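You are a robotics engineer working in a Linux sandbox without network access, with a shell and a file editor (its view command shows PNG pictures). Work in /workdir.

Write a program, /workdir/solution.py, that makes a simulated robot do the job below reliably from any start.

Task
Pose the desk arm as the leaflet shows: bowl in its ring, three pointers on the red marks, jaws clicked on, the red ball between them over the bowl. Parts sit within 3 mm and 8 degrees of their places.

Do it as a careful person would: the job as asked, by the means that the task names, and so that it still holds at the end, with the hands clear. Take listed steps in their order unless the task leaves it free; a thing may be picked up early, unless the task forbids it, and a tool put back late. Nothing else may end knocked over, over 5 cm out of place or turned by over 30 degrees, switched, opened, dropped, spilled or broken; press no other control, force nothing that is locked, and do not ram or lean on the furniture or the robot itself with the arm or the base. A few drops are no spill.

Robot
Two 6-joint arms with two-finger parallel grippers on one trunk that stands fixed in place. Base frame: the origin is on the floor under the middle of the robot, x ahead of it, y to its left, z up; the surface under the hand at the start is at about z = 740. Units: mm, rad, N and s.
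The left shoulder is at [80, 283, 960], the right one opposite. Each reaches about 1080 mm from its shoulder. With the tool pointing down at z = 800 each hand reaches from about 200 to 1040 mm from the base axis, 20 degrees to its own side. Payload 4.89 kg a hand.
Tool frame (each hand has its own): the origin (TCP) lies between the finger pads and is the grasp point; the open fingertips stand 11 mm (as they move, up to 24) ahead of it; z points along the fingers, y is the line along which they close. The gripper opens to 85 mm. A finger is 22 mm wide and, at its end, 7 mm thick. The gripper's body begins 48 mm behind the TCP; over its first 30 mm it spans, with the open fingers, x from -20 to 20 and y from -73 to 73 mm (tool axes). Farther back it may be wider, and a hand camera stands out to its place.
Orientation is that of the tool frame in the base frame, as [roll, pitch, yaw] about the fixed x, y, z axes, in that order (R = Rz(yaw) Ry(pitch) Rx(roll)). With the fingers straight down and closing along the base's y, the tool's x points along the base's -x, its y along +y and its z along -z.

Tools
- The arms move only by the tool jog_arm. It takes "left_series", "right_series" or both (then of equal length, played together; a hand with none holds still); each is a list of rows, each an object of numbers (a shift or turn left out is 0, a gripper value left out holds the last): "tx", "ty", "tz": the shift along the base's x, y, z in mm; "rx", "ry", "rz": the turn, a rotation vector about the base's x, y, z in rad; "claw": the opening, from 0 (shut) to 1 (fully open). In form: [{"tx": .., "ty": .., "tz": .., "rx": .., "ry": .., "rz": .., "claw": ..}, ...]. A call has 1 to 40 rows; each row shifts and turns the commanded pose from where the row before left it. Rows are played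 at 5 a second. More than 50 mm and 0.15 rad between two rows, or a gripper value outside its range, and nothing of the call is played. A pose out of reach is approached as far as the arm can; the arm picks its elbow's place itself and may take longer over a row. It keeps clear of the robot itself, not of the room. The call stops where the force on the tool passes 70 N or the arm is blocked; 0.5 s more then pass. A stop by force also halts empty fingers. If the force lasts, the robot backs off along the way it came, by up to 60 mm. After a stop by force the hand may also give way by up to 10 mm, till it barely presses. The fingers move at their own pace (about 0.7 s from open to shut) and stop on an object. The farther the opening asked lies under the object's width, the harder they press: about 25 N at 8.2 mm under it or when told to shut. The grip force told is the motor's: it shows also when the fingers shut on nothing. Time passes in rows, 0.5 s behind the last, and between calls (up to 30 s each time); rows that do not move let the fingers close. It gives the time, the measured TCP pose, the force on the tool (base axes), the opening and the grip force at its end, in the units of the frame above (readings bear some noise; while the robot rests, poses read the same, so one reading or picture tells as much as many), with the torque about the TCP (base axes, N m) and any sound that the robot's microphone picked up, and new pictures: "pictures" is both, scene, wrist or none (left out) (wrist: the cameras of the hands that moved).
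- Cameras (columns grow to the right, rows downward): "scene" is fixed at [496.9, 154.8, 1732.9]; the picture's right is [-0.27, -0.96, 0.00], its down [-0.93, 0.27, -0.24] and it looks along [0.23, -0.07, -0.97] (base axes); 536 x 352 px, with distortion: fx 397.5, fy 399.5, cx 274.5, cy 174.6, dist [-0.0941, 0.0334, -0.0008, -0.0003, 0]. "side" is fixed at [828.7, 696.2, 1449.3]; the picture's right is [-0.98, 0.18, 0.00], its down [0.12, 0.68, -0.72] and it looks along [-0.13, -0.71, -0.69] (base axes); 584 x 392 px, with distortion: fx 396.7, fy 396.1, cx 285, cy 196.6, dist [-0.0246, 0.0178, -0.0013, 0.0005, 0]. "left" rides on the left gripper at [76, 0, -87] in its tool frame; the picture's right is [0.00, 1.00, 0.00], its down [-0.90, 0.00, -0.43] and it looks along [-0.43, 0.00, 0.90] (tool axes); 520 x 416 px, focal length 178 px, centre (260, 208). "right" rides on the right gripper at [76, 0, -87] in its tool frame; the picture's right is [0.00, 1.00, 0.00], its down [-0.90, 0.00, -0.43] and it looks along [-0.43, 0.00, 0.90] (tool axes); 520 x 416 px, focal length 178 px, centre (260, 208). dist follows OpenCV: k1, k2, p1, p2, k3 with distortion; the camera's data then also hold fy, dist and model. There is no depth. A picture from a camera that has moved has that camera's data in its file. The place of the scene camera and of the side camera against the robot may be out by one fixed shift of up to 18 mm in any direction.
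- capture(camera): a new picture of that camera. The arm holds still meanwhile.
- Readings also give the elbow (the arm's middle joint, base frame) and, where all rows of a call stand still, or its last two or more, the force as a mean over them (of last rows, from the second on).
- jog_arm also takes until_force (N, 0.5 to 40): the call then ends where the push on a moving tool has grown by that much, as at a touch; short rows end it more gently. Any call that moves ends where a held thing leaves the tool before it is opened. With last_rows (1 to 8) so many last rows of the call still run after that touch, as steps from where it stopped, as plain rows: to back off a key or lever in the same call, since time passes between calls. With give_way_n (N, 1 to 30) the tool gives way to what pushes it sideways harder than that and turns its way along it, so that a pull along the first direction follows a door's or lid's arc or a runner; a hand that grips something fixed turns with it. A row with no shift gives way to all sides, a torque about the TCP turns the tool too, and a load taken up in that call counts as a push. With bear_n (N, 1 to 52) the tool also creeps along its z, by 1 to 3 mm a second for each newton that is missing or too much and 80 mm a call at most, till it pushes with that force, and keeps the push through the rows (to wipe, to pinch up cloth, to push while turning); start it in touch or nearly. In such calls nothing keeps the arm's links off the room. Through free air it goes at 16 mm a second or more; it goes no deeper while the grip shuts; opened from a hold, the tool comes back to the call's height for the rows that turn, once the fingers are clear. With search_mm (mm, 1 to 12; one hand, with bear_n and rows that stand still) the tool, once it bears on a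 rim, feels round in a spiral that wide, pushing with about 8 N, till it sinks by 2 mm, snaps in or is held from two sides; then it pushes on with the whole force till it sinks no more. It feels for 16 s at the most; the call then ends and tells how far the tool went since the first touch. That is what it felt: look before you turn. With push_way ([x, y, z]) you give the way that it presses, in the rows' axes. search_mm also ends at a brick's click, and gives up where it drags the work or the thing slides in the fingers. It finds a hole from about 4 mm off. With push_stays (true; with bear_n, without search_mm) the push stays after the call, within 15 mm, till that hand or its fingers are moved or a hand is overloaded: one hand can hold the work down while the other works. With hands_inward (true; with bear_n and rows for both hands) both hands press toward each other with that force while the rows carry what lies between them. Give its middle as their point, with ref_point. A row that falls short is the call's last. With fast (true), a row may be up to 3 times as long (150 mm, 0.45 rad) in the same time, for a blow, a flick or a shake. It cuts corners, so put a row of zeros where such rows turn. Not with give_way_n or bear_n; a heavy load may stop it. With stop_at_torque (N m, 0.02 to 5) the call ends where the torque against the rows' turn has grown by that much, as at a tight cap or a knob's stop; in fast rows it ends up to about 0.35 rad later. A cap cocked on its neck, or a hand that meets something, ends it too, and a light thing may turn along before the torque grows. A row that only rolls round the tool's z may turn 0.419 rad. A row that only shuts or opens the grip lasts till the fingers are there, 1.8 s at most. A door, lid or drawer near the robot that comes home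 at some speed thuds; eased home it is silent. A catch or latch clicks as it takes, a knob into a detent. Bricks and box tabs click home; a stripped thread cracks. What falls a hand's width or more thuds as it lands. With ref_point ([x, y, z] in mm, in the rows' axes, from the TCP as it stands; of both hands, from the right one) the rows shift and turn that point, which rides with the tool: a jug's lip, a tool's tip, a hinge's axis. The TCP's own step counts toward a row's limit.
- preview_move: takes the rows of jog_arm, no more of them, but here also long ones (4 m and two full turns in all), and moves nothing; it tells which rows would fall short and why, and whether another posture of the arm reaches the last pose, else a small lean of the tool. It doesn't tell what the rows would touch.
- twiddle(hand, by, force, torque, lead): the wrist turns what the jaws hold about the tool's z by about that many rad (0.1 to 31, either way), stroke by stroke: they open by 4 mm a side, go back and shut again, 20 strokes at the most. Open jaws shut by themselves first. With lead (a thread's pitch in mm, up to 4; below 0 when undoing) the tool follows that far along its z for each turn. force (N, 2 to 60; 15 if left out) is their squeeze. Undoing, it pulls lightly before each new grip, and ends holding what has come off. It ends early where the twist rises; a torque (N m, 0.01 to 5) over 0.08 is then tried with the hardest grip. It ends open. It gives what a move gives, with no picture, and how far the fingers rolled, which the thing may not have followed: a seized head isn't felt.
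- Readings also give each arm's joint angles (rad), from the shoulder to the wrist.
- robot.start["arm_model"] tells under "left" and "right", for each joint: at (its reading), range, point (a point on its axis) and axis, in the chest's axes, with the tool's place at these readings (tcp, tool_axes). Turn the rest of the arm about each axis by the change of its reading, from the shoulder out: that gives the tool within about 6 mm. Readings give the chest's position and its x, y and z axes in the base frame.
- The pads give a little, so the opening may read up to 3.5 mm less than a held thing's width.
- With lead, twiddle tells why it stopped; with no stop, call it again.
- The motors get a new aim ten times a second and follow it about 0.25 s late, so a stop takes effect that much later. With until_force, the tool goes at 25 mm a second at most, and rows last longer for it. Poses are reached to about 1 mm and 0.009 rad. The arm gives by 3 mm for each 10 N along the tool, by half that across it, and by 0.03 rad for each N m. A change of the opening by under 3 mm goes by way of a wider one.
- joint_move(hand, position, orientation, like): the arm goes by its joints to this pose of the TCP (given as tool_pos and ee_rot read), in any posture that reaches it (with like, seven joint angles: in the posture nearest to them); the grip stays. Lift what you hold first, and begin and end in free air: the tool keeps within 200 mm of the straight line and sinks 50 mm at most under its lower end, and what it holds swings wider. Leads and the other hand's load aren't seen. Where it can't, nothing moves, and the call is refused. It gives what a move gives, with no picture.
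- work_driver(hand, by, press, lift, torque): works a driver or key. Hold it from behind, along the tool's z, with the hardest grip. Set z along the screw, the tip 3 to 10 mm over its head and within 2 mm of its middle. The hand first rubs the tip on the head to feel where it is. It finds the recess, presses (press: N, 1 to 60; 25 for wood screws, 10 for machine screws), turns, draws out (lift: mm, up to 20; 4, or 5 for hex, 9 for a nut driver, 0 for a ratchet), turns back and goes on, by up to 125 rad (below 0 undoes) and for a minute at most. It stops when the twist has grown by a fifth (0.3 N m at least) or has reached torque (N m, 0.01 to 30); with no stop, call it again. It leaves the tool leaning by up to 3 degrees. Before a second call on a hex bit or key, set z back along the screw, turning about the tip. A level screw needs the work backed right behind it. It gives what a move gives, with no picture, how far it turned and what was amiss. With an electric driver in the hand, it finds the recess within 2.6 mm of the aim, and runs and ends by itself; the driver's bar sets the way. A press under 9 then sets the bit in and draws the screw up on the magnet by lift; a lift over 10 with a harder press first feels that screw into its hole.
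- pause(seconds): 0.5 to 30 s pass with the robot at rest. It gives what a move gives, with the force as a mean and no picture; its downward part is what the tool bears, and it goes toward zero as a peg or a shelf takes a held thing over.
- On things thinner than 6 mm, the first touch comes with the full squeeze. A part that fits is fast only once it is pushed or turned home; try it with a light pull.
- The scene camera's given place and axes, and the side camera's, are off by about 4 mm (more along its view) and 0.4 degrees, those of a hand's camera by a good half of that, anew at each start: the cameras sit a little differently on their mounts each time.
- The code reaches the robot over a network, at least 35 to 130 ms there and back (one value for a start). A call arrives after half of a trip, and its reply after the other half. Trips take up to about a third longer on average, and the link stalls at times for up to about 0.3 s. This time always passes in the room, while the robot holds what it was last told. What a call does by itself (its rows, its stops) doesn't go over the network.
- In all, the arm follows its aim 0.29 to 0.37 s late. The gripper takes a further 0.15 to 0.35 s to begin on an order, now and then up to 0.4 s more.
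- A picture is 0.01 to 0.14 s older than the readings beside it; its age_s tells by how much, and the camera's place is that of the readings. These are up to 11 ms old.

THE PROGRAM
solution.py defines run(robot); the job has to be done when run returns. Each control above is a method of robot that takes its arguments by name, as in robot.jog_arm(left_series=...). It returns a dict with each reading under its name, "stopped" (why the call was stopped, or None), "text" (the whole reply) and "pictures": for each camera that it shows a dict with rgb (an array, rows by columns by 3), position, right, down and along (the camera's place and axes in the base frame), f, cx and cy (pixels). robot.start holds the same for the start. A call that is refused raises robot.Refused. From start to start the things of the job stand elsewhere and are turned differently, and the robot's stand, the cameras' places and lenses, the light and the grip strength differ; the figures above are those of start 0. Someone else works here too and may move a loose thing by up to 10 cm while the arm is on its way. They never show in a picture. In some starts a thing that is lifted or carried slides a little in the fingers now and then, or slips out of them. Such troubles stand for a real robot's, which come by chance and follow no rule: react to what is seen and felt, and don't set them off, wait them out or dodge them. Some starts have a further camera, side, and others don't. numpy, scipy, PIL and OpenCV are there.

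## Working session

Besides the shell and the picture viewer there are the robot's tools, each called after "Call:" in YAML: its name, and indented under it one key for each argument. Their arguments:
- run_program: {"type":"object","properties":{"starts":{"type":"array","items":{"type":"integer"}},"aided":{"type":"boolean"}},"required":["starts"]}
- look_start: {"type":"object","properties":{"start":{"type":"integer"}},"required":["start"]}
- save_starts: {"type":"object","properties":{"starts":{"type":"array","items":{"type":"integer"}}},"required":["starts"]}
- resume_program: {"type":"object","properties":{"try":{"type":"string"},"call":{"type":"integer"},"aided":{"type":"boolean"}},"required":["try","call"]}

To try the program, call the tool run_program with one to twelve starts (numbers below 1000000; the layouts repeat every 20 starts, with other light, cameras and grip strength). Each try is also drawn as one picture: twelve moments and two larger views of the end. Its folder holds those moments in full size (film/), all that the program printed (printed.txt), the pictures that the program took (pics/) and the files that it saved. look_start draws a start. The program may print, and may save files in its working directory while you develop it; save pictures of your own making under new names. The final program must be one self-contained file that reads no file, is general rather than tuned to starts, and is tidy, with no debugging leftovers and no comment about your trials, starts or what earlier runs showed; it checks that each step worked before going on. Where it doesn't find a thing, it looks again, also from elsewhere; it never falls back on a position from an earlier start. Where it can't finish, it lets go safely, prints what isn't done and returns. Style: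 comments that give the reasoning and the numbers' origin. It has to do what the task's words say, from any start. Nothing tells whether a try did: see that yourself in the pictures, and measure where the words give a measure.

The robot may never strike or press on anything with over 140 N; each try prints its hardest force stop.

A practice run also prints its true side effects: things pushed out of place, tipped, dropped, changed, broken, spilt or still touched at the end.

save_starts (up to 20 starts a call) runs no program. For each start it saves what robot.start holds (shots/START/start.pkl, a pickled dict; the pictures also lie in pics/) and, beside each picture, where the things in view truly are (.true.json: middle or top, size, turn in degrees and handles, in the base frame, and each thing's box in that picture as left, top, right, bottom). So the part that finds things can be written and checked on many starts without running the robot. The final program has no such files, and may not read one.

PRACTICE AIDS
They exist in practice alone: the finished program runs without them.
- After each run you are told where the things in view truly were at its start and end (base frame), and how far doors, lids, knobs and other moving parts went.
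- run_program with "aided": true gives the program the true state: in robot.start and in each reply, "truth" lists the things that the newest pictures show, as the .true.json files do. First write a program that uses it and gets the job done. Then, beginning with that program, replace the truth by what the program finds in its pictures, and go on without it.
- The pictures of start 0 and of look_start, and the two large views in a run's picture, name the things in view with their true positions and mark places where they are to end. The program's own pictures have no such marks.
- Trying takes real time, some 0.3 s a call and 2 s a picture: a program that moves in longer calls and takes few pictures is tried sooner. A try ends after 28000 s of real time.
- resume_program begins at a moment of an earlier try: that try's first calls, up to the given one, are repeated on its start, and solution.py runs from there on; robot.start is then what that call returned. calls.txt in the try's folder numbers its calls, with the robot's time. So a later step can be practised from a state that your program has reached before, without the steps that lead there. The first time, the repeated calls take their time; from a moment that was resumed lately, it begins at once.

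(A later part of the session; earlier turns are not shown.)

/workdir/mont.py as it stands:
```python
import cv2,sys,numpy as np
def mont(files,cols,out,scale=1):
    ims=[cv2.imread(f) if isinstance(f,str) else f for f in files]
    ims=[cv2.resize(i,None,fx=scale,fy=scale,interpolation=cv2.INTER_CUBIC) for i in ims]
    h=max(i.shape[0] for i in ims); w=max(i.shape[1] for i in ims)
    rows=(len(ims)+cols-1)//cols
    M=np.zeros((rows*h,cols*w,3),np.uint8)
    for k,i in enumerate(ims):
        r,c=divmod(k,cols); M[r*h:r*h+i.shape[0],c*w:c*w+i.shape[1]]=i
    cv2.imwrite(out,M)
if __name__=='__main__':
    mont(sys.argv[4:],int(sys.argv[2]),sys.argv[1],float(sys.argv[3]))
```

View /workdir/v/m.png

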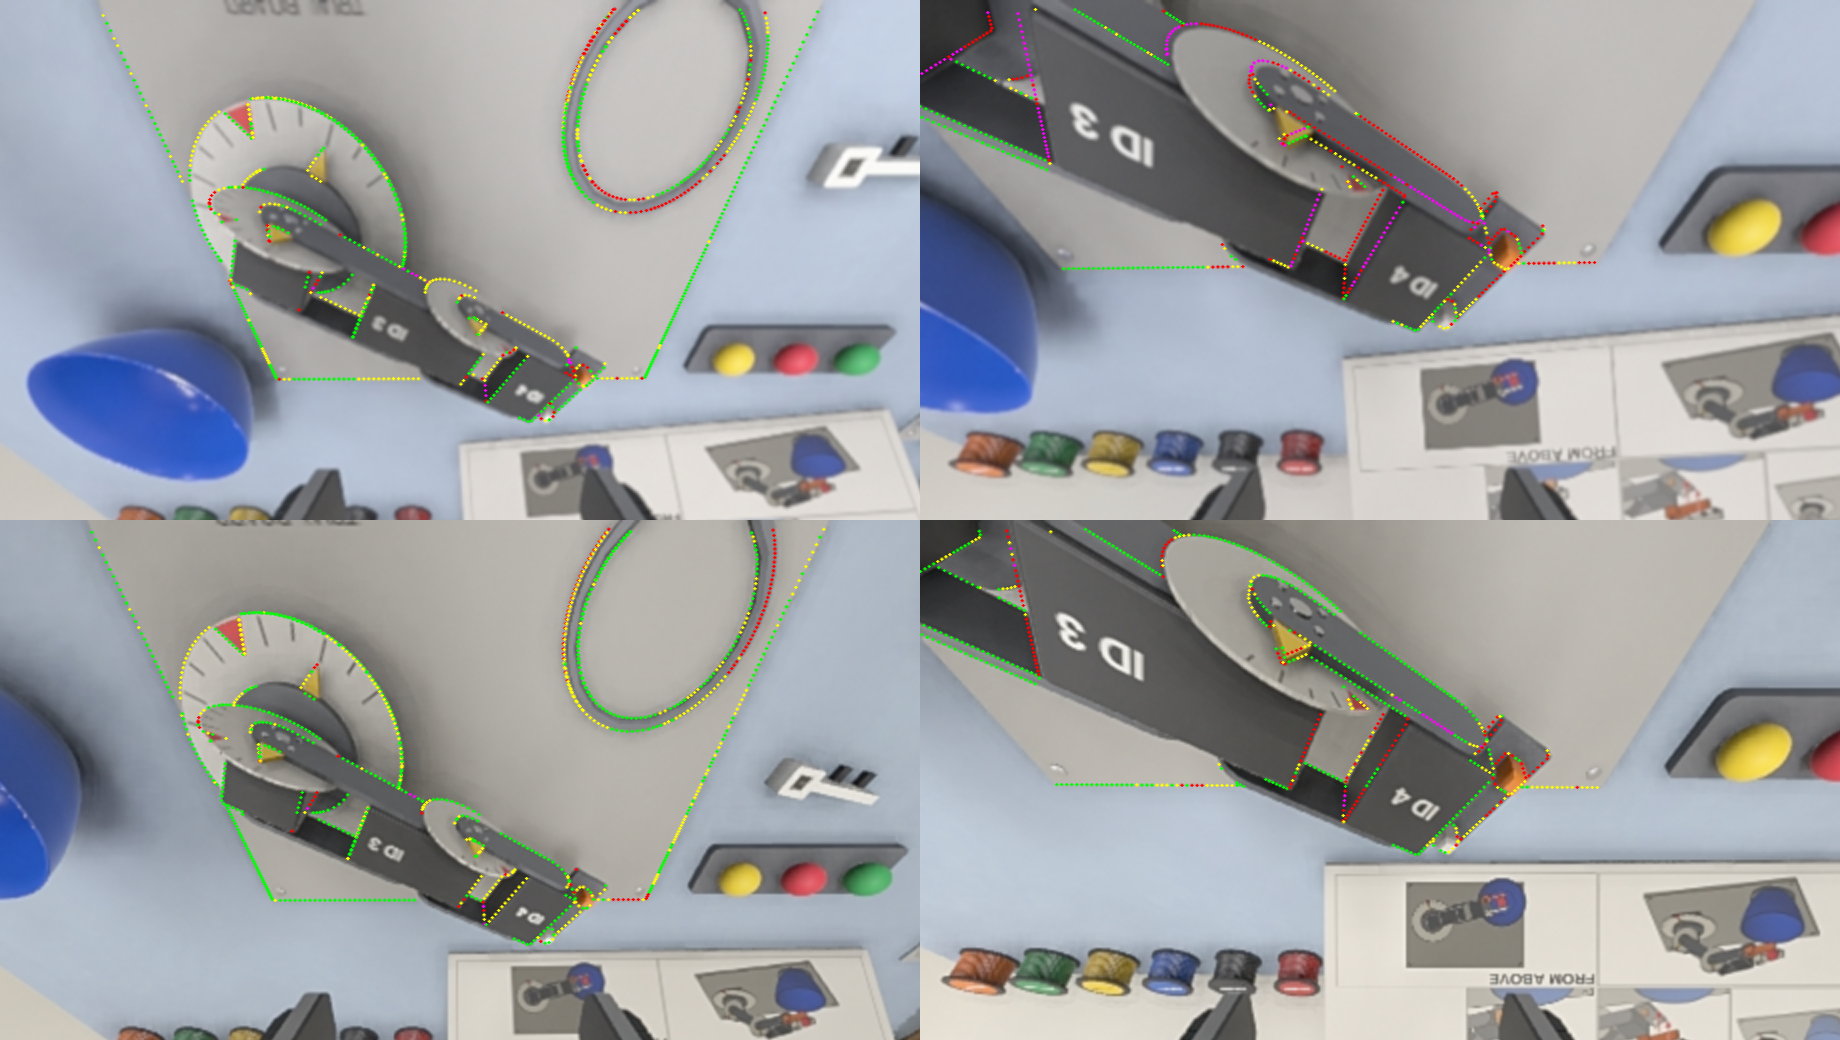

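```bash
cd /workdir; ls -la . src runs | head -120
```

```text
.:
total 124
drwxr-xr-x  8 agent agent  4096 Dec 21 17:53 .
drwxr-xr-x 22 root  root   4096 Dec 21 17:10 ..
-rw-r--r--  1 agent agent  1459 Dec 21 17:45 D1.pkl
-rw-r--r--  1 agent agent  1813 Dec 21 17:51 D2.pkl
-rw-r--r--  1 agent agent  1813 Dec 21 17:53 D3.pkl
-rw-r--r--  1 agent agent  4139 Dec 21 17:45 geo.py
-rw-r--r--  1 agent agent   950 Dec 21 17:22 ik.py
-rw-r--r--  1 agent agent   582 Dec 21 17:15 mont.py
drwxr-xr-x  2 agent agent  4096 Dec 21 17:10 pics
-rw-r--r--  1 agent agent   460 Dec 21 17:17 pm.py
drwxr-xr-x 11 agent agent  4096 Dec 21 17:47 runs
drwxr-xr-x 22 agent agent  4096 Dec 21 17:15 shots
-rw-r--r--  1 agent agent 19603 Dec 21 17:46 solution.py
drwxr-xr-x  2 agent agent  4096 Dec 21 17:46 src
drwxr-xr-x  3 agent agent  4096 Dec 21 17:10 start0
-rw-r--r--  1 agent agent   711 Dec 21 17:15 t1.py
-rw-r--r--  1 agent agent  3019 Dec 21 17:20 t2.py
-rw-r--r--  1 agent agent   977 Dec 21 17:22 t3.py
-rw-r--r--  1 agent agent   773 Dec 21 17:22 t4.py
-rw-r--r--  1 agent agent  2359 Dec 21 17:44 t5.py
-rw-r--r--  1 agent agent   623 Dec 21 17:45 t6.py
-rw-r--r--  1 agent agent   993 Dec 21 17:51 t7.py
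-rw-r--r--  1 agent agent   839 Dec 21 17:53 t8.py
drwxr-xr-x  2 agent agent  4096 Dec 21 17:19 v
-rw-r--r--  1 agent agent  1701 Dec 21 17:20 vt.py

runs:
total 44
drwxr-xr-x 11 agent agent 4096 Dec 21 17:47 .
drwxr-xr-x  8 agent agent 4096 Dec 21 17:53 ..
drwxr-xr-x  3 agent agent 4096 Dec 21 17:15 002_start7
drwxr-xr-x  4 agent agent 4096 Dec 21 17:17 003_start7
drwxr-xr-x  4 agent agent 4096 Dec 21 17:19 004_start7
drwxr-xr-x  4 agent agent 4096 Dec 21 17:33 005_start7
drwxr-xr-x  4 agent agent 4096 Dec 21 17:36 006_start7
drwxr-xr-x  4 agent agent 4096 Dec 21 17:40 007_start7
drwxr-xr-x  4 agent agent 4096 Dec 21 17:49 008_start14
drwxr-xr-x  4 agent agent 4096 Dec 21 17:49 008_start5
drwxr-xr-x  4 agent agent 4096 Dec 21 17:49 008_start9

src:
total 68
drwxr-xr-x 2 agent agent 4096 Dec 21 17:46 .
drwxr-xr-x 8 agent agent 4096 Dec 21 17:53 ..
-rw-r--r-- 1 agent agent 1933 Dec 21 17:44 a_head.py
-rw-r--r-- 1 agent agent 2481 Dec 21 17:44 b_solid.py
-rw-r--r-- 1 agent agent  575 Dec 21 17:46 c_tmp.py
-rw-r--r-- 1 agent agent 7922 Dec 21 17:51 d_fit.py
-rw-r--r-- 1 agent agent  358 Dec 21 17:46 dbg.py
-rw-r--r-- 1 agent agent  666 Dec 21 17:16 e1.py
-rw-r--r-- 1 agent agent 1424 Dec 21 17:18 e2.py
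-rw-r--r-- 1 agent agent 2301 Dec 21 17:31 e3.py
-rw-r--r-- 1 agent agent  958 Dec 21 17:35 e4.py
-rw-r--r-- 1 agent agent 1429 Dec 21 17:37 e5.py
-rw-r--r-- 1 agent agent 1361 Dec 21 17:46 e6.py
-rw-r--r-- 1 agent agent 5005 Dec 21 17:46 f_hand.py
-rw-r--r-- 1 agent agent 3216 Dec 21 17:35 lib0.py
```

```bash
cd /workdir; cat src/a_head.py src/b_solid.py src/c_tmp.py src/d_fit.py
```

```text
"""Pose the desk arm as its leaflet shows.

The steps keep the leaflet's order: bowl into its ring; upper arm, forearm and turntable to their red
marks; both jaws onto their posts; the red ball onto the jaws' pegs.

Things are found roughly by colour in pictures from the hand cameras, and then exactly by fitting the
edges of a solid model to those pictures. The same fit calibrates the cameras on the fixed board,
measures what the fingers hold, and checks each step. Lengths are in mm, angles in degrees, poses are
4x4 matrices in the base frame.
"""
import itertools

import cv2
import numpy as np
from scipy.spatial import ConvexHull, cKDTree
from scipy.spatial.transform import Rotation

X, Y, Z = np.eye(3)


class Trouble(Exception):
    """A step did not work out; the message says why."""


# ---------------------------------------------------------------- geometry

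def unit(v):
    return np.asarray(v, float) / np.linalg.norm(v)


def shift(x=0.0, y=0.0, z=0.0):
    pose = np.eye(4)
    pose[:3, 3] = x, y, z
    return pose


def turn(axis, degrees=1.0):
    pose = np.eye(4)
    pose[:3, :3] = Rotation.from_rotvec(np.radians(degrees) * np.asarray(axis, float)).as_matrix()
    return pose


def nudge(six):
    """A small change of pose: three shifts and a rotation vector in degrees."""
    return shift(*six[:3]) @ turn(six[3:])


def inverse(pose):
    return np.linalg.inv(pose)


def apply(pose, points):
    return np.asarray(points, float) @ pose[:3, :3].T + pose[:3, 3]


def heading(vector):
    return np.degrees(np.arctan2(vector[1], vector[0]))


def angle_between(a, b):
    return np.degrees(np.arccos(np.clip(unit(a) @ unit(b), -1, 1)))


def wrap(degrees):
    return (degrees + 180) % 360 - 180


def gap(a, b):
    """Distance and angle between two poses."""
    angle = Rotation.from_matrix(a[:3, :3] @ b[:3, :3].T).magnitude()
    return np.linalg.norm(a[:3, 3] - b[:3, 3]), np.degrees(angle)


# ---------------------------------------------------------------- solid models

class Solid:
    """A convex piece of a part, given by its corners.

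    edges: "all" (outline and creases), "outline", or "none" for a piece that only hides others.
    """

    def __init__(self, corners, edges="all"):
        self.corners = np.asarray(corners, float)
        self.edges = edges
        hull = ConvexHull(self.corners)
        self.faces = hull.equations
        self.planes = np.unique(self.faces.round(5), axis=0)
        shared = [(f, g, k) for f, row in enumerate(hull.neighbors) for k, g in enumerate(row) if f < g]
        self.sides = np.array([(f, g) for f, g, _ in shared])
        self.ends = np.array([self.corners[np.delete(hull.simplices[f], k)] for f, _, k in shared])
        bend = np.prod(self.faces[self.sides, :3], axis=1).sum(1)
        self.crease = (bend < 0.5) & (edges == "all")

    def seen_edges(self, eye):
        facing = (self.faces[:, :3] @ eye + self.faces[:, 3] > 0)[self.sides].sum(1)
        return self.ends[((facing == 1) | (facing == 2) & self.crease) & (self.edges != "none")]

    def hides(self, eye, points):
        """Whether the lines from the eye to the points meet this piece, grown by a hair."""
        outside = self.planes[:, :3] @ eye + self.planes[:, 3] - 0.05
        rate = (points - eye) @ self.planes[:, :3].T + 1e-9
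        cross = -outside / rate
        return np.where(rate < 0, cross, 0).max(1).clip(0) < np.where(rate > 0, cross, 1).min(1).clip(max=1)


def box(xs, ys, zs, edges="all"):
    return Solid(list(itertools.product(xs, ys, zs)), edges)


def circle(radius, centre=(0, 0), count=48):
    angles = np.linspace(0, 2 * np.pi, count, endpoint=False)
    return np.asarray(centre) + radius * np.column_stack([np.cos(angles), np.sin(angles)])


def slab(outline, zs, edges="all"):
    """An outline in the x-y plane, drawn out along z."""
    return Solid([(x, y, z) for x, y in outline for z in zs], edges)


def cheek(outline, ys, edges="all"):
    """An outline in the x-z plane, drawn out along y."""
    return Solid([(x, y, z) for x, z in outline for y in ys], edges)


def wedge(angle, tip, foot, width):
    """The outline of a pointer or mark on a dial, with its tip and foot at these radii."""
    along = np.array([np.cos(np.radians(angle)), np.sin(np.radians(angle))])
    across = np.array([-along[1], along[0]]) * width / 2
    return [tip * along, foot * along + across, foot * along - across]


def fingertip(opening): return 24.2-57*(1-np.sqrt(1-((opening/2-5.5)/57)**2))
def gripper(opening):
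    tip,half=fingertip(opening),opening/2
    solids=[box((-38,38),(-45,45),(-140,-62),'none'),box((-21,21),(-40,40),(-70,-47),'none')]
    for s in (-1,1):
        solids.append(Solid([(x,s*y,z) for x in(-12.5,12.5) for y,z in((half-1,tip+1),(half+9,tip+1),(half+15,tip-22),(half+15,tip-38),(half-1,tip-38))],'none'))
        solids.append(Solid([(x,s*y,z) for x in(-21,21) for y,z in((half+1,tip-38),(half+35,tip-40),(78,-70),(60,-100),(3,-75))],'none'))
    return solids
# ---------------------------------------------------------------- pictures and model fits

class View:
    """One picture of a hand camera, with the hand's state at that moment."""

    def __init__(self, picture, tool, opening, mount):
        self.rgb = cv2.GaussianBlur(picture["rgb"].astype(np.float32), (0, 0), 0.6)
        self.focal = picture["f"]
        # The given centre counts from the picture's corner, array indices from a pixel's middle.
        self.centre = np.array([picture["cx"], picture["cy"]]) - 0.5
        self.given = np.eye(4)
        self.given[:3] = np.column_stack([picture[k] for k in ("right", "down", "along", "position")])
        self.tool, self.gripper, self.mount = tool, gripper(opening), mount

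    @property
    def camera(self):
        """The given camera pose with the hand's calibration applied."""
        return self.given @ nudge(self.mount)

    def project(self, points, camera=None):
        local = apply(inverse(self.camera if camera is None else camera), points)
        return self.centre + self.focal * local[..., :2] / np.maximum(local[..., 2:], 1e-3)

    def rays(self, pixels):
        flat = (np.asarray(pixels, float) - self.centre) / self.focal
        rays = np.concatenate([flat, np.ones_like(flat[..., :1])], -1) @ self.camera[:3, :3].T
        return rays / np.linalg.norm(rays, axis=-1, keepdims=True)

    def on_level(self, pixels, z):
        """Where the pixels' rays meet the level plane at height z."""
        eye, rays = self.camera[:3, 3], self.rays(pixels)
        return eye + rays * ((z - eye[2]) / rays[..., 2:])

    def inside(self, pixels, margin=4):
        return ((pixels > margin) & (pixels < np.array(self.rgb.shape[1::-1]) - margin)).all(-1)

    def colours(self, pixels):
        return cv2.remap(self.rgb, pixels.astype(np.float32), None, cv2.INTER_CUBIC,
                         borderMode=cv2.BORDER_REPLICATE)


class Edges:
    """Points on the edges that a scene should show in a view, and where the picture has them.

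    A scene is a list of (solids, pose). Only the first `fitted` entries give points; the rest, and
    the gripper, just hide them.
    """

    def __init__(self, view, camera, scene, fitted, reach):
        self.view = view
        pieces = [(k, solid, pose) for k, (solids, pose) in enumerate(scene + [(view.gripper, view.tool)])
                  for solid in solids]
        rows = [self.sample(view, camera, n, *piece) for n, piece in enumerate(pieces) if piece[0] < fitted]
        piece, self.part, self.local, world, self.normal = map(np.concatenate, zip(*rows))
        pixels = view.project(world, camera)
        keep = np.flatnonzero(view.inside(pixels))
        for n, (_, solid, pose) in enumerate(pieces):
            back = inverse(pose)
            keep = keep[(piece[keep] == n) | ~solid.hides(apply(back, camera[:3, 3]), apply(back, world[keep]))]
        keep = keep[~self.crowded(pixels[keep], self.normal[keep], max(3.2, reach))]
        self.part, self.local, self.normal = self.part[keep], self.local[keep], self.normal[keep]
        self.offset, self.weight = self.search(pixels[keep], reach)
        self.found = pixels[keep] + self.offset[:, None] * self.normal

    @staticmethod
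    def sample(view, camera, number, part, solid, pose):
        """Points about 2.5 pixels apart along a piece's edges, with the edges' normals in the picture."""
        ends = solid.seen_edges(apply(inverse(pose), camera[:3, 3]))
        ends = ends[apply(inverse(camera) @ pose, ends)[..., 2].min(1) > 15]
        run = np.diff(view.project(apply(pose, ends), camera), axis=1)[:, 0]
        length = np.linalg.norm(run, axis=1) + 1e-9
        counts = np.minimum(length / 2.5 + 0.7, 150).astype(int)
        edge = np.repeat(np.arange(len(ends)), counts)
        share = (np.arange(len(edge)) - np.repeat(np.cumsum(counts) - counts, counts) + 0.5) / counts[edge]
        local = ends[edge, 0] + share[:, None] * (ends[edge, 1] - ends[edge, 0])
        normal = (run[:, ::-1] * [1, -1] / length[:, None])[edge]
        return np.full(len(edge), number), np.full(len(edge), part), local, apply(pose, local), normal

    @staticmethod
    def crowded(pixels, normal, radius):
        """Parallel edges within the search's reach get mixed up, and under 3 pixels apart they merge."""
        crowd = np.zeros(len(pixels), bool)
        i, j = cKDTree(pixels).query_pairs(radius, output_type="ndarray").T
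        apart = np.abs(((pixels[i] - pixels[j]) * normal[i]).sum(1))
        near = (np.abs((normal[i] * normal[j]).sum(1)) > 0.9) & (apart > 0.8)
        crowd[i[near]] = crowd[j[near]] = True
        return crowd

    def search(self, pixels, reach):
        """The offset of the best colour step along each normal, and a weight for its contrast."""
        if not len(pixels):
            return np.zeros(0), np.zeros(0)
        steps = np.arange(-reach - 1, reach + 1.1, 0.5)
        line = pixels[:, None] + steps[:, None] * self.normal[:, None]
        along = self.normal[:, None, ::-1] * [1, -1]
        colours = sum(self.view.colours(line + k * along) for k in (-1, 0, 1)) / 3
        slope = np.linalg.norm(colours[:, 2:] - colours[:, :-2], axis=2)
        before, here, after = slope[:, :-2], slope[:, 1:-1], slope[:, 2:]
        peaks = np.where((here >= before) & (here > after), here, 0)
        best = np.argmax(np.sqrt(peaks) * np.exp(-(steps[2:-2] / reach) ** 2), axis=1)
        before, here, after, peak = (a[np.arange(len(best)), best] for a in (before, here, after, peaks))
        fine = 0.25 * (after - before) / np.maximum(2 * here - before - after, 1e-6)
        # Grain and soft shadows give steps of up to 4 grey levels a pixel; from 16 on an edge is clear.
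        return steps[2:-2][best] + fine.clip(-0.25, 0.25), ((peak - 4) / 12).clip(0, 1)

    def misses(self, camera, scene):
        """How far, in pixels, the scene's edges lie from those found."""
        poses = np.array([pose for _, pose in scene])[self.part]
        world = np.einsum("nij,nj->ni", poses[:, :3, :3], self.local) + poses[:, :3, 3]
        return ((self.view.project(world, camera) - self.found) * self.normal).sum(1)


def fit(views, scene, guess, spread, hiding=(), reaches=(6, 4, 2.5, 2, 2), camera=None):
    """Adjust the numbers `guess` till the edges of scene(numbers) lie on those in the views.

    spread is how far each number may plausibly be off, reaches how many pixels each round searches.
    With camera(view, numbers), the numbers may also move the cameras. Returns the numbers and the
    share of the model's edge points that found an edge within a pixel.
    """
    guess, spread, hiding = np.array(guess, float), np.array(spread, float), list(hiding)
    camera = camera or (lambda view, numbers: view.camera)

    def look(numbers, reach):
        parts = scene(numbers)
        return [Edges(view, camera(view, numbers), parts + hiding, len(parts), reach) for view in views]

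    def misses(numbers):
        parts = scene(numbers)
        return np.concatenate([e.misses(camera(e.view, numbers), parts) for e in edges])

    numbers = guess.copy()
    for reach in reaches:
        edges = look(numbers, reach)
        contrast = np.concatenate([e.weight for e in edges])
        miss = misses(numbers)
        slopes = np.column_stack([(misses(numbers + d) - miss) / 0.01 for d in 0.01 * np.eye(len(guess))])
        step = np.zeros(len(guess))
        for scale in (reach / 2, reach / 3, reach / 4, reach / 4):
            weight = contrast / (1 + ((miss + slopes @ step) / scale) ** 2) ** 2
            normal = slopes.T @ (weight[:, None] * slopes) + np.diag(spread ** -2)
            step = -np.linalg.solve(normal, slopes.T @ (weight * miss) + (numbers - guess) / spread ** 2)
        numbers += step
    hits = np.concatenate([(np.abs(e.offset) < 1) & (e.weight > 0.15) for e in look(numbers, 2)])
    return numbers, hits.sum() / max(len(hits), 20)
```

```bash
cd /workdir; cat src/f_hand.py src/dbg.py; cat geo.py; cat t5.py
```

```text
# ---------------------------------------------------------------- the robot's hands

DOWN = turn(Y, 180)            # fingers down, closing along y, the camera on the robot's side
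CAMERA = (76, 0, -87)          # the hand camera in the tool frame
FULL_OPENING = 85
SHIFTS, TURNS = ("tx", "ty", "tz"), ("rx", "ry", "rz")


def tool_pose(point, yaw=0.0, lean=0.0):
    """Fingers down at a point, the camera looking along yaw; lean tips the fingers that way too."""
    return shift(*point) @ turn(Z, yaw) @ turn(Y, -lean) @ DOWN


def viewpoint(target, yaw, lean, distance):
    """The tool pose whose camera is `distance` from the target and has it clear of the fingers."""
    return tool_pose(target, yaw, lean) @ shift(z=-distance) @ shift(*np.negative(CAMERA))


class Link:
    """The robot, and its latest reply."""

    def __init__(self, robot):
        self.robot, self.reply = robot, robot.start

    def call(self, control, **arguments):
        try:
            self.reply = getattr(self.robot, control)(**arguments)
        except self.robot.Refused as refusal:
            raise Trouble(f"{control} was refused: {refusal}") from None
        return self.reply


class Hand:
    def __init__(self, link, side):
        self.link, self.side = link, side
        self.sign = 1 if side == "left" else -1
        self.mount = np.zeros(6)       # the camera's calibration, shared with all its views

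    def reading(self, name):
        return np.array(self.link.reply[f"{self.side}_{name}"], float)

    @property
    def pose(self):
        pose = shift(*self.reading("tool_pos"))
        pose[:3, :3] = Rotation.from_euler("xyz", self.reading("ee_rot")).as_matrix()
        return pose

    @property
    def opening(self):
        return float(self.reading("opening"))

    def yaw(self, pose):
        """The wrist's roll, counted without passing its stop; the arms point about 20 degrees inward."""
        middle = -20 * self.sign
        return middle + wrap(heading((pose @ inverse(DOWN))[:2, :2].ravel() @ [[1, 0], [0, -1], [0, 1], [1, 0]]) - middle)

    def rows(self, start, goal, step, degrees=7.5):
        """A straight way in rows of at most `step` mm and `degrees`."""
        roll = self.yaw(goal) - self.yaw(start)
        first = Rotation.from_matrix(start[:3, :3])
        rest = (Rotation.from_matrix((turn(Z, -roll) @ goal)[:3, :3]) * first.inv()).as_rotvec()
        way = goal[:3, 3] - start[:3, 3]
        count = 1 + int(max(np.linalg.norm(way) / step, (abs(roll) + np.degrees(np.linalg.norm(rest))) / degrees))
        stages = [Rotation.from_rotvec(Z * np.radians(roll) * t) * Rotation.from_rotvec(rest * t)
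                  for t in np.linspace(0, 1, count + 1)]
        return [dict(zip(SHIFTS + TURNS, map(float, np.r_[way / count, (b * a.inv()).as_rotvec()])))
                for a, b in zip(stages, stages[1:])]

    def play(self, rows, **options):
        """Play rows, and two still ones so that the readings are settled. Returns the last reply."""
        rows = rows + [{}, {}]
        for first in range(0, len(rows), 40):
            reply = self.link.call("jog_arm", **{f"{self.side}_series": rows[first:first + 40]}, **options)
            if reply["stopped"]:
                break
        return reply

    def move(self, *poses, opening=None, step=40, degrees=7.5):
        """Go straight from pose to pose."""
        rows = [row for a, b in zip((self.pose,) + poses, poses) for row in self.rows(a, b, step, degrees)]
        if opening is not None:
            rows[0]["claw"] = opening / FULL_OPENING
        stopped = self.play(rows)["stopped"]
        distance, angle = gap(self.pose, poses[-1])
        if stopped or distance > 12 or angle > 5:
            raise Trouble(f"the {self.side} hand fell {distance:.0f} mm short: {stopped or 'out of reach'}")

    def settle(self, pose, within=0.4):
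        """Take out the millimetre or so that friction in the robot's joints leaves after a move."""
        for _ in range(5):
            miss = pose[:3, 3] - self.pose[:3, 3]
            if np.linalg.norm(miss) < within:
                return
            self.play([dict(zip(SHIFTS, map(float, 0.7 * miss)))])

    def route(self, goal, height):
        """Up, across at no less than this height, and down."""
        return [shift(z=max(0, height - pose[2, 3])) @ pose for pose in (self.pose, goal)] + [goal]

    def reaches(self, *poses):
        rows = [row for a, b in zip((self.pose,) + poses, poses) for row in self.rows(a, b, 400, 60)]
        return "every row is in reach" in self.link.robot.preview_move(**{f"{self.side}_series": rows})["text"]

    def grip(self, opening):
        """Open to this width, or with 0 squeeze. Returns the width that the fingers stopped at."""
        self.play([{"claw": opening / FULL_OPENING}])
        return self.opening

    def look(self):
        picture = self.link.call("capture", camera=self.side)["pictures"][self.side]
        return View(picture, self.pose, self.opening, self.mount)


import pickle
np.set_printoptions(precision=2, suppress=True, linewidth=170)
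def dump(h,name):
    pic=h.link.robot.capture(camera=h.side)['pictures'][h.side]
    pickle.dump(dict(pic,p=h.pose[:3,3],R=h.pose[:3,:3],opening=h.opening,side=h.side),open(name+'.pkl','wb'))
def truth(out,name):
    return next((t for t in out['truth'] if t['name']==name),None)
# offline: dimensions as parameters
for f in ('a_head','b_solid','d_fit'): exec(open(f'/workdir/src/{f}.py').read())
import pickle
np.set_printoptions(precision=2,suppress=True,linewidth=170)
def fingertip(opening): return 24.2-57*(1-np.sqrt(1-((opening/2-5.5)/57)**2))
def gripper(opening):
    tip,half=fingertip(opening),opening/2
    solids=[box((-38,38),(-45,45),(-140,-62),'none'),box((-21,21),(-40,40),(-70,-47),'none')]
    for s in (-1,1):
        solids.append(Solid([(x,s*y,z) for x in(-12.5,12.5) for y,z in((half-1,tip+1),(half+9,tip+1),(half+15,tip-22),(half+15,tip-38),(half-1,tip-38))],'none'))
        solids.append(Solid([(x,s*y,z) for x in(-21,21) for y,z in((half+1,tip-38),(half+35,tip-40),(78,-70),(60,-100),(3,-75))],'none'))
    return solids
def mkview(f,mount):
    p=pickle.load(open(f,'rb')); T=np.eye(4); T[:3,:3]=p['R']; T[:3,3]=p['p']; return View(p,T,p['opening'],mount)
def overlay(view,scene,camera=None,s=3,crop=None,fitted=None):
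    camera=view.camera if camera is None else camera
    e=Edges(view,camera,scene,fitted or len(scene),2)
    im=cv2.resize((255*(view.rgb.clip(0,255)/255)**.7).astype(np.uint8)[...,::-1].copy(),None,fx=s,fy=s,interpolation=cv2.INTER_CUBIC)
    px=e.found-e.offset[:,None]*e.normal
    for p,o,w in zip(px,e.offset,e.weight):
        c=(0,255,0) if abs(o)<.5 and w>.15 else (0,255,255) if abs(o)<1 and w>.15 else (0,0,255) if w>.15 else (255,0,255)
        cv2.circle(im,tuple(int(v) for v in ((p+.5)*s-.5)*16),16,c,-1,cv2.LINE_AA,4)
    if crop: im=im[crop[1]*s:crop[3]*s,crop[0]*s:crop[2]*s]
    return im
class Lazy:
    on=False
_S=Solid
def Solid(c,edges='all'):
    if Lazy.on:
        o=Lazy(); o.corners=np.asarray(c,float); return o
    return _S(c,edges)
def dimfit(groups,models,D,keys,x0,spread,reaches=(6,4,3,2.5,2,2),dspread=3):
    """groups: list of (view, camera(x), poses(x) -> list of (model index, pose), nfitted)"""
    D=dict(D); D0=dict(D); x=np.array(x0,float); x0=x.copy(); nx=len(x)
    sp=np.r_[spread,[dspread]*len(keys)]
    for reach in reaches:
        M=models(D); data=[]
        for v,cam,ps,nf in groups:
            P=ps(x); ent=[(k,m,i) for k,(m,_) in enumerate(P) for i in range(len(M[m]))]
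            sc=[([M[m][i]],P[k][1]) for k,m,i in ent]
            e=Edges(v,cam(x),sc,sum(k<nf for k,_,_ in ent),reach); idx=np.zeros((len(e.part),2),int); t=np.zeros(len(e.part))
            for n in np.unique(e.part):
                s=sc[n][0][0]; sel=np.flatnonzero(e.part==n); a=s.ends[:,0]; d=s.ends[:,1]-a
                tt=(((e.local[sel,None]-a)*d).sum(2)/(d*d).sum(1)).clip(0,1); dist=np.linalg.norm(a+tt[...,None]*d-e.local[sel,None],axis=2); b=dist.argmin(1)
                t[sel]=tt[np.arange(len(b)),b]
                idx[sel]=np.linalg.norm(s.ends[b][:,:,None]-s.corners,axis=3).argmin(2)
            data.append((e,ent,idx,t))
        def res(y):
            Lazy.on=True; M=models(dict(D,**dict(zip(keys,y[nx:])))); Lazy.on=False; out=[]
            for (v,cam,ps,nf),(e,ent,idx,t) in zip(groups,data):
                P=ps(y[:nx]); W=np.zeros((len(t),3))
                for n in np.unique(e.part):
                    k,m,i=ent[n]; sel=e.part==n; c=M[m][i].corners
                    W[sel]=apply(P[k][1],c[idx[sel,0]]*(1-t[sel,None])+c[idx[sel,1]]*t[sel,None])
                out.append(((v.project(W,cam(y[:nx]))-e.found)*e.normal).sum(1))
            return np.concatenate(out)
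        y=np.r_[x,[D[k] for k in keys]]; y0=np.r_[x0,[D0[k] for k in keys]]
        r=res(y); J=np.column_stack([(res(y+d)-r)/.01 for d in .01*np.eye(len(y))]); c=np.concatenate([d[0].weight for d in data]); st=np.zeros(len(y))
        for sc in (reach/2,reach/3,reach/4,reach/4,reach/4):
            w=c/(1+((r+J@st)/sc)**2)**2; N=J.T@(w[:,None]*J)+np.diag(sp**-2.); st=-np.linalg.solve(N,J.T@(w*r)+(y-y0)/sp**2)
        y=y+st; x=y[:nx]; D.update(zip(keys,y[nx:])); print(reach,'hit',np.mean((np.abs(r+J@st)<.5)&(c>.15)).round(3),'med',np.median(np.abs(r+J@st)[c>.5]).round(3))
    sd=np.sqrt(np.diag(np.linalg.inv(N)))[nx:]
    print(x); print(', '.join(f'{k}={D[k]:.2f}'+('?' if s>.6 else '') for k,s in zip(keys,sd)))
    return x,D
exec(open('geo.py').read())
from mont import mont
D=dict(px0=-108,px1=128.5,py0=-72,py1=254,pz=8,rx=-51.8,ry=193.2,ro=47,ri=42,rz=13,dr=56,dz=33,mt=45,mf=55,mw=12,tr=30,tz=47,pt=47,pw=11,ptz=35.5,
 b2a=16,b2l=15,b2z=84,sr=32,sl0=15.1,sl1=17,ul0=17.5,ul1=21.5,ur=12,u1=100,b3a0=46,b3a1=114,b3l=17,b3z=14,el0=21.6,el1=23,fl0=23.2,fl1=26,f1=58,b4a0=37,b4a1=72,b4l=22,b4z=14,
 la=98,ll=29,lz=-8,lz0=-13,pa=85,pl=19,ph=4,pz1=4,qt=26,qw=11,kt=23,kf=31,kw=8)
def stad(a,b,r): return np.vstack([circle(r,(a,0),20),circle(r,(b,0),20)])
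def models(d):
    g=type('G',(),d)
    board=[box((g.px0,g.px1),(g.py0,g.py1),(0,g.pz)),slab(circle(g.ro,(g.rx,g.ry)),(g.pz+.1,g.rz)),slab(circle(g.ri,(g.rx,g.ry)),(g.rz+.1,g.rz+.2)),
       slab(circle(g.dr),(g.dz-2,g.dz)),slab(wedge(195,g.mt,g.mf,g.mw),(g.dz+.1,g.dz+.2)),box((-30,30),(-30,30),(8.1,g.dz-2.1),'none')]
    tt=[slab(circle(g.tr),(g.dz+.1,g.tz)),slab(wedge(90,g.pt,g.tr-1,g.pw),(g.dz+.5,g.ptz)),box((-g.b2a,g.b2a),(-g.b2l,g.b2l),(g.tz+.1,g.b2z)),cheek(circle(g.sr,(0,70)),(g.sl0,g.sl1)),
       cheek(np.array(wedge(135,g.kt,g.kf,g.kw))+[0,70],(g.sl1+.1,g.sl1+.2))]
    ua=[cheek(stad(0,g.u1,g.ur),(s*g.ul0,s*g.ul1)) for s in(1,-1)]+[box((g.b3a0,g.b3a1),(-g.b3l,g.b3l),(-g.b3z,g.b3z)),cheek(circle(g.sr,(100,0)),(g.el0,g.el1)),cheek(wedge(90,g.qt,g.ur,g.qw),(g.ul0+.5,g.ul1-.5)),
       cheek(np.array(wedge(45,g.kt,g.kf,g.kw))+[100,0],(g.el1+.1,g.el1+.2))]
    fa=[cheek(stad(0,g.f1,g.ur),(s*g.fl0,s*g.fl1)) for s in(1,-1)]+[box((g.b4a0,g.b4a1),(-g.b4l,g.b4l),(-g.b4z,g.b4z)),box((g.b4a1+.1,g.la),(-g.ll,g.ll),(g.lz0,g.lz)),cheek(wedge(90,g.qt,g.ur,g.qw),(g.fl0+.3,g.fl1-.3))]+\
       [box((g.pa-g.ph,g.pa+g.ph),(s*g.pl-g.ph,s*g.pl+g.ph),(g.lz+.1,g.pz1),'outline') for s in(1,-1)]
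    return board,tt,ua,fa
def poses(b,j):
    B=shift(*b[:3])@turn(Z,b[3]); T=B@turn(Z,90+j[0]); U=T@shift(z=70)@turn(Y,-j[1]); F=U@shift(100)@turn(Y,j[2]); return [B,T,U,F]
if __name__=='__main__':
    m=np.zeros(6); names='a0 a1 a2 a3 a4 a5 a6 a7 ring'.split()
    V=[mkview(f'runs/004_start7/{k}.pkl',m) for k in names]
    M=models(D)
    x,q=fit(V,lambda n:list(zip(M,poses(n[6:10],[-30,0,0]))),[0]*6+[665,-5,740,0],[3]*3+[.5]*3+[5,5,2,1],camera=lambda v,n:v.given@nudge(n[:6]))
    print(x,q); m[:]=x[:6]
    mont([overlay(V[i],list(zip(M,poses(x[6:],[-30,0,0]))),s=2,crop=(30,0,490,260)) for i in (1,3,4,5,6,7)],2,'v/m.png')
```

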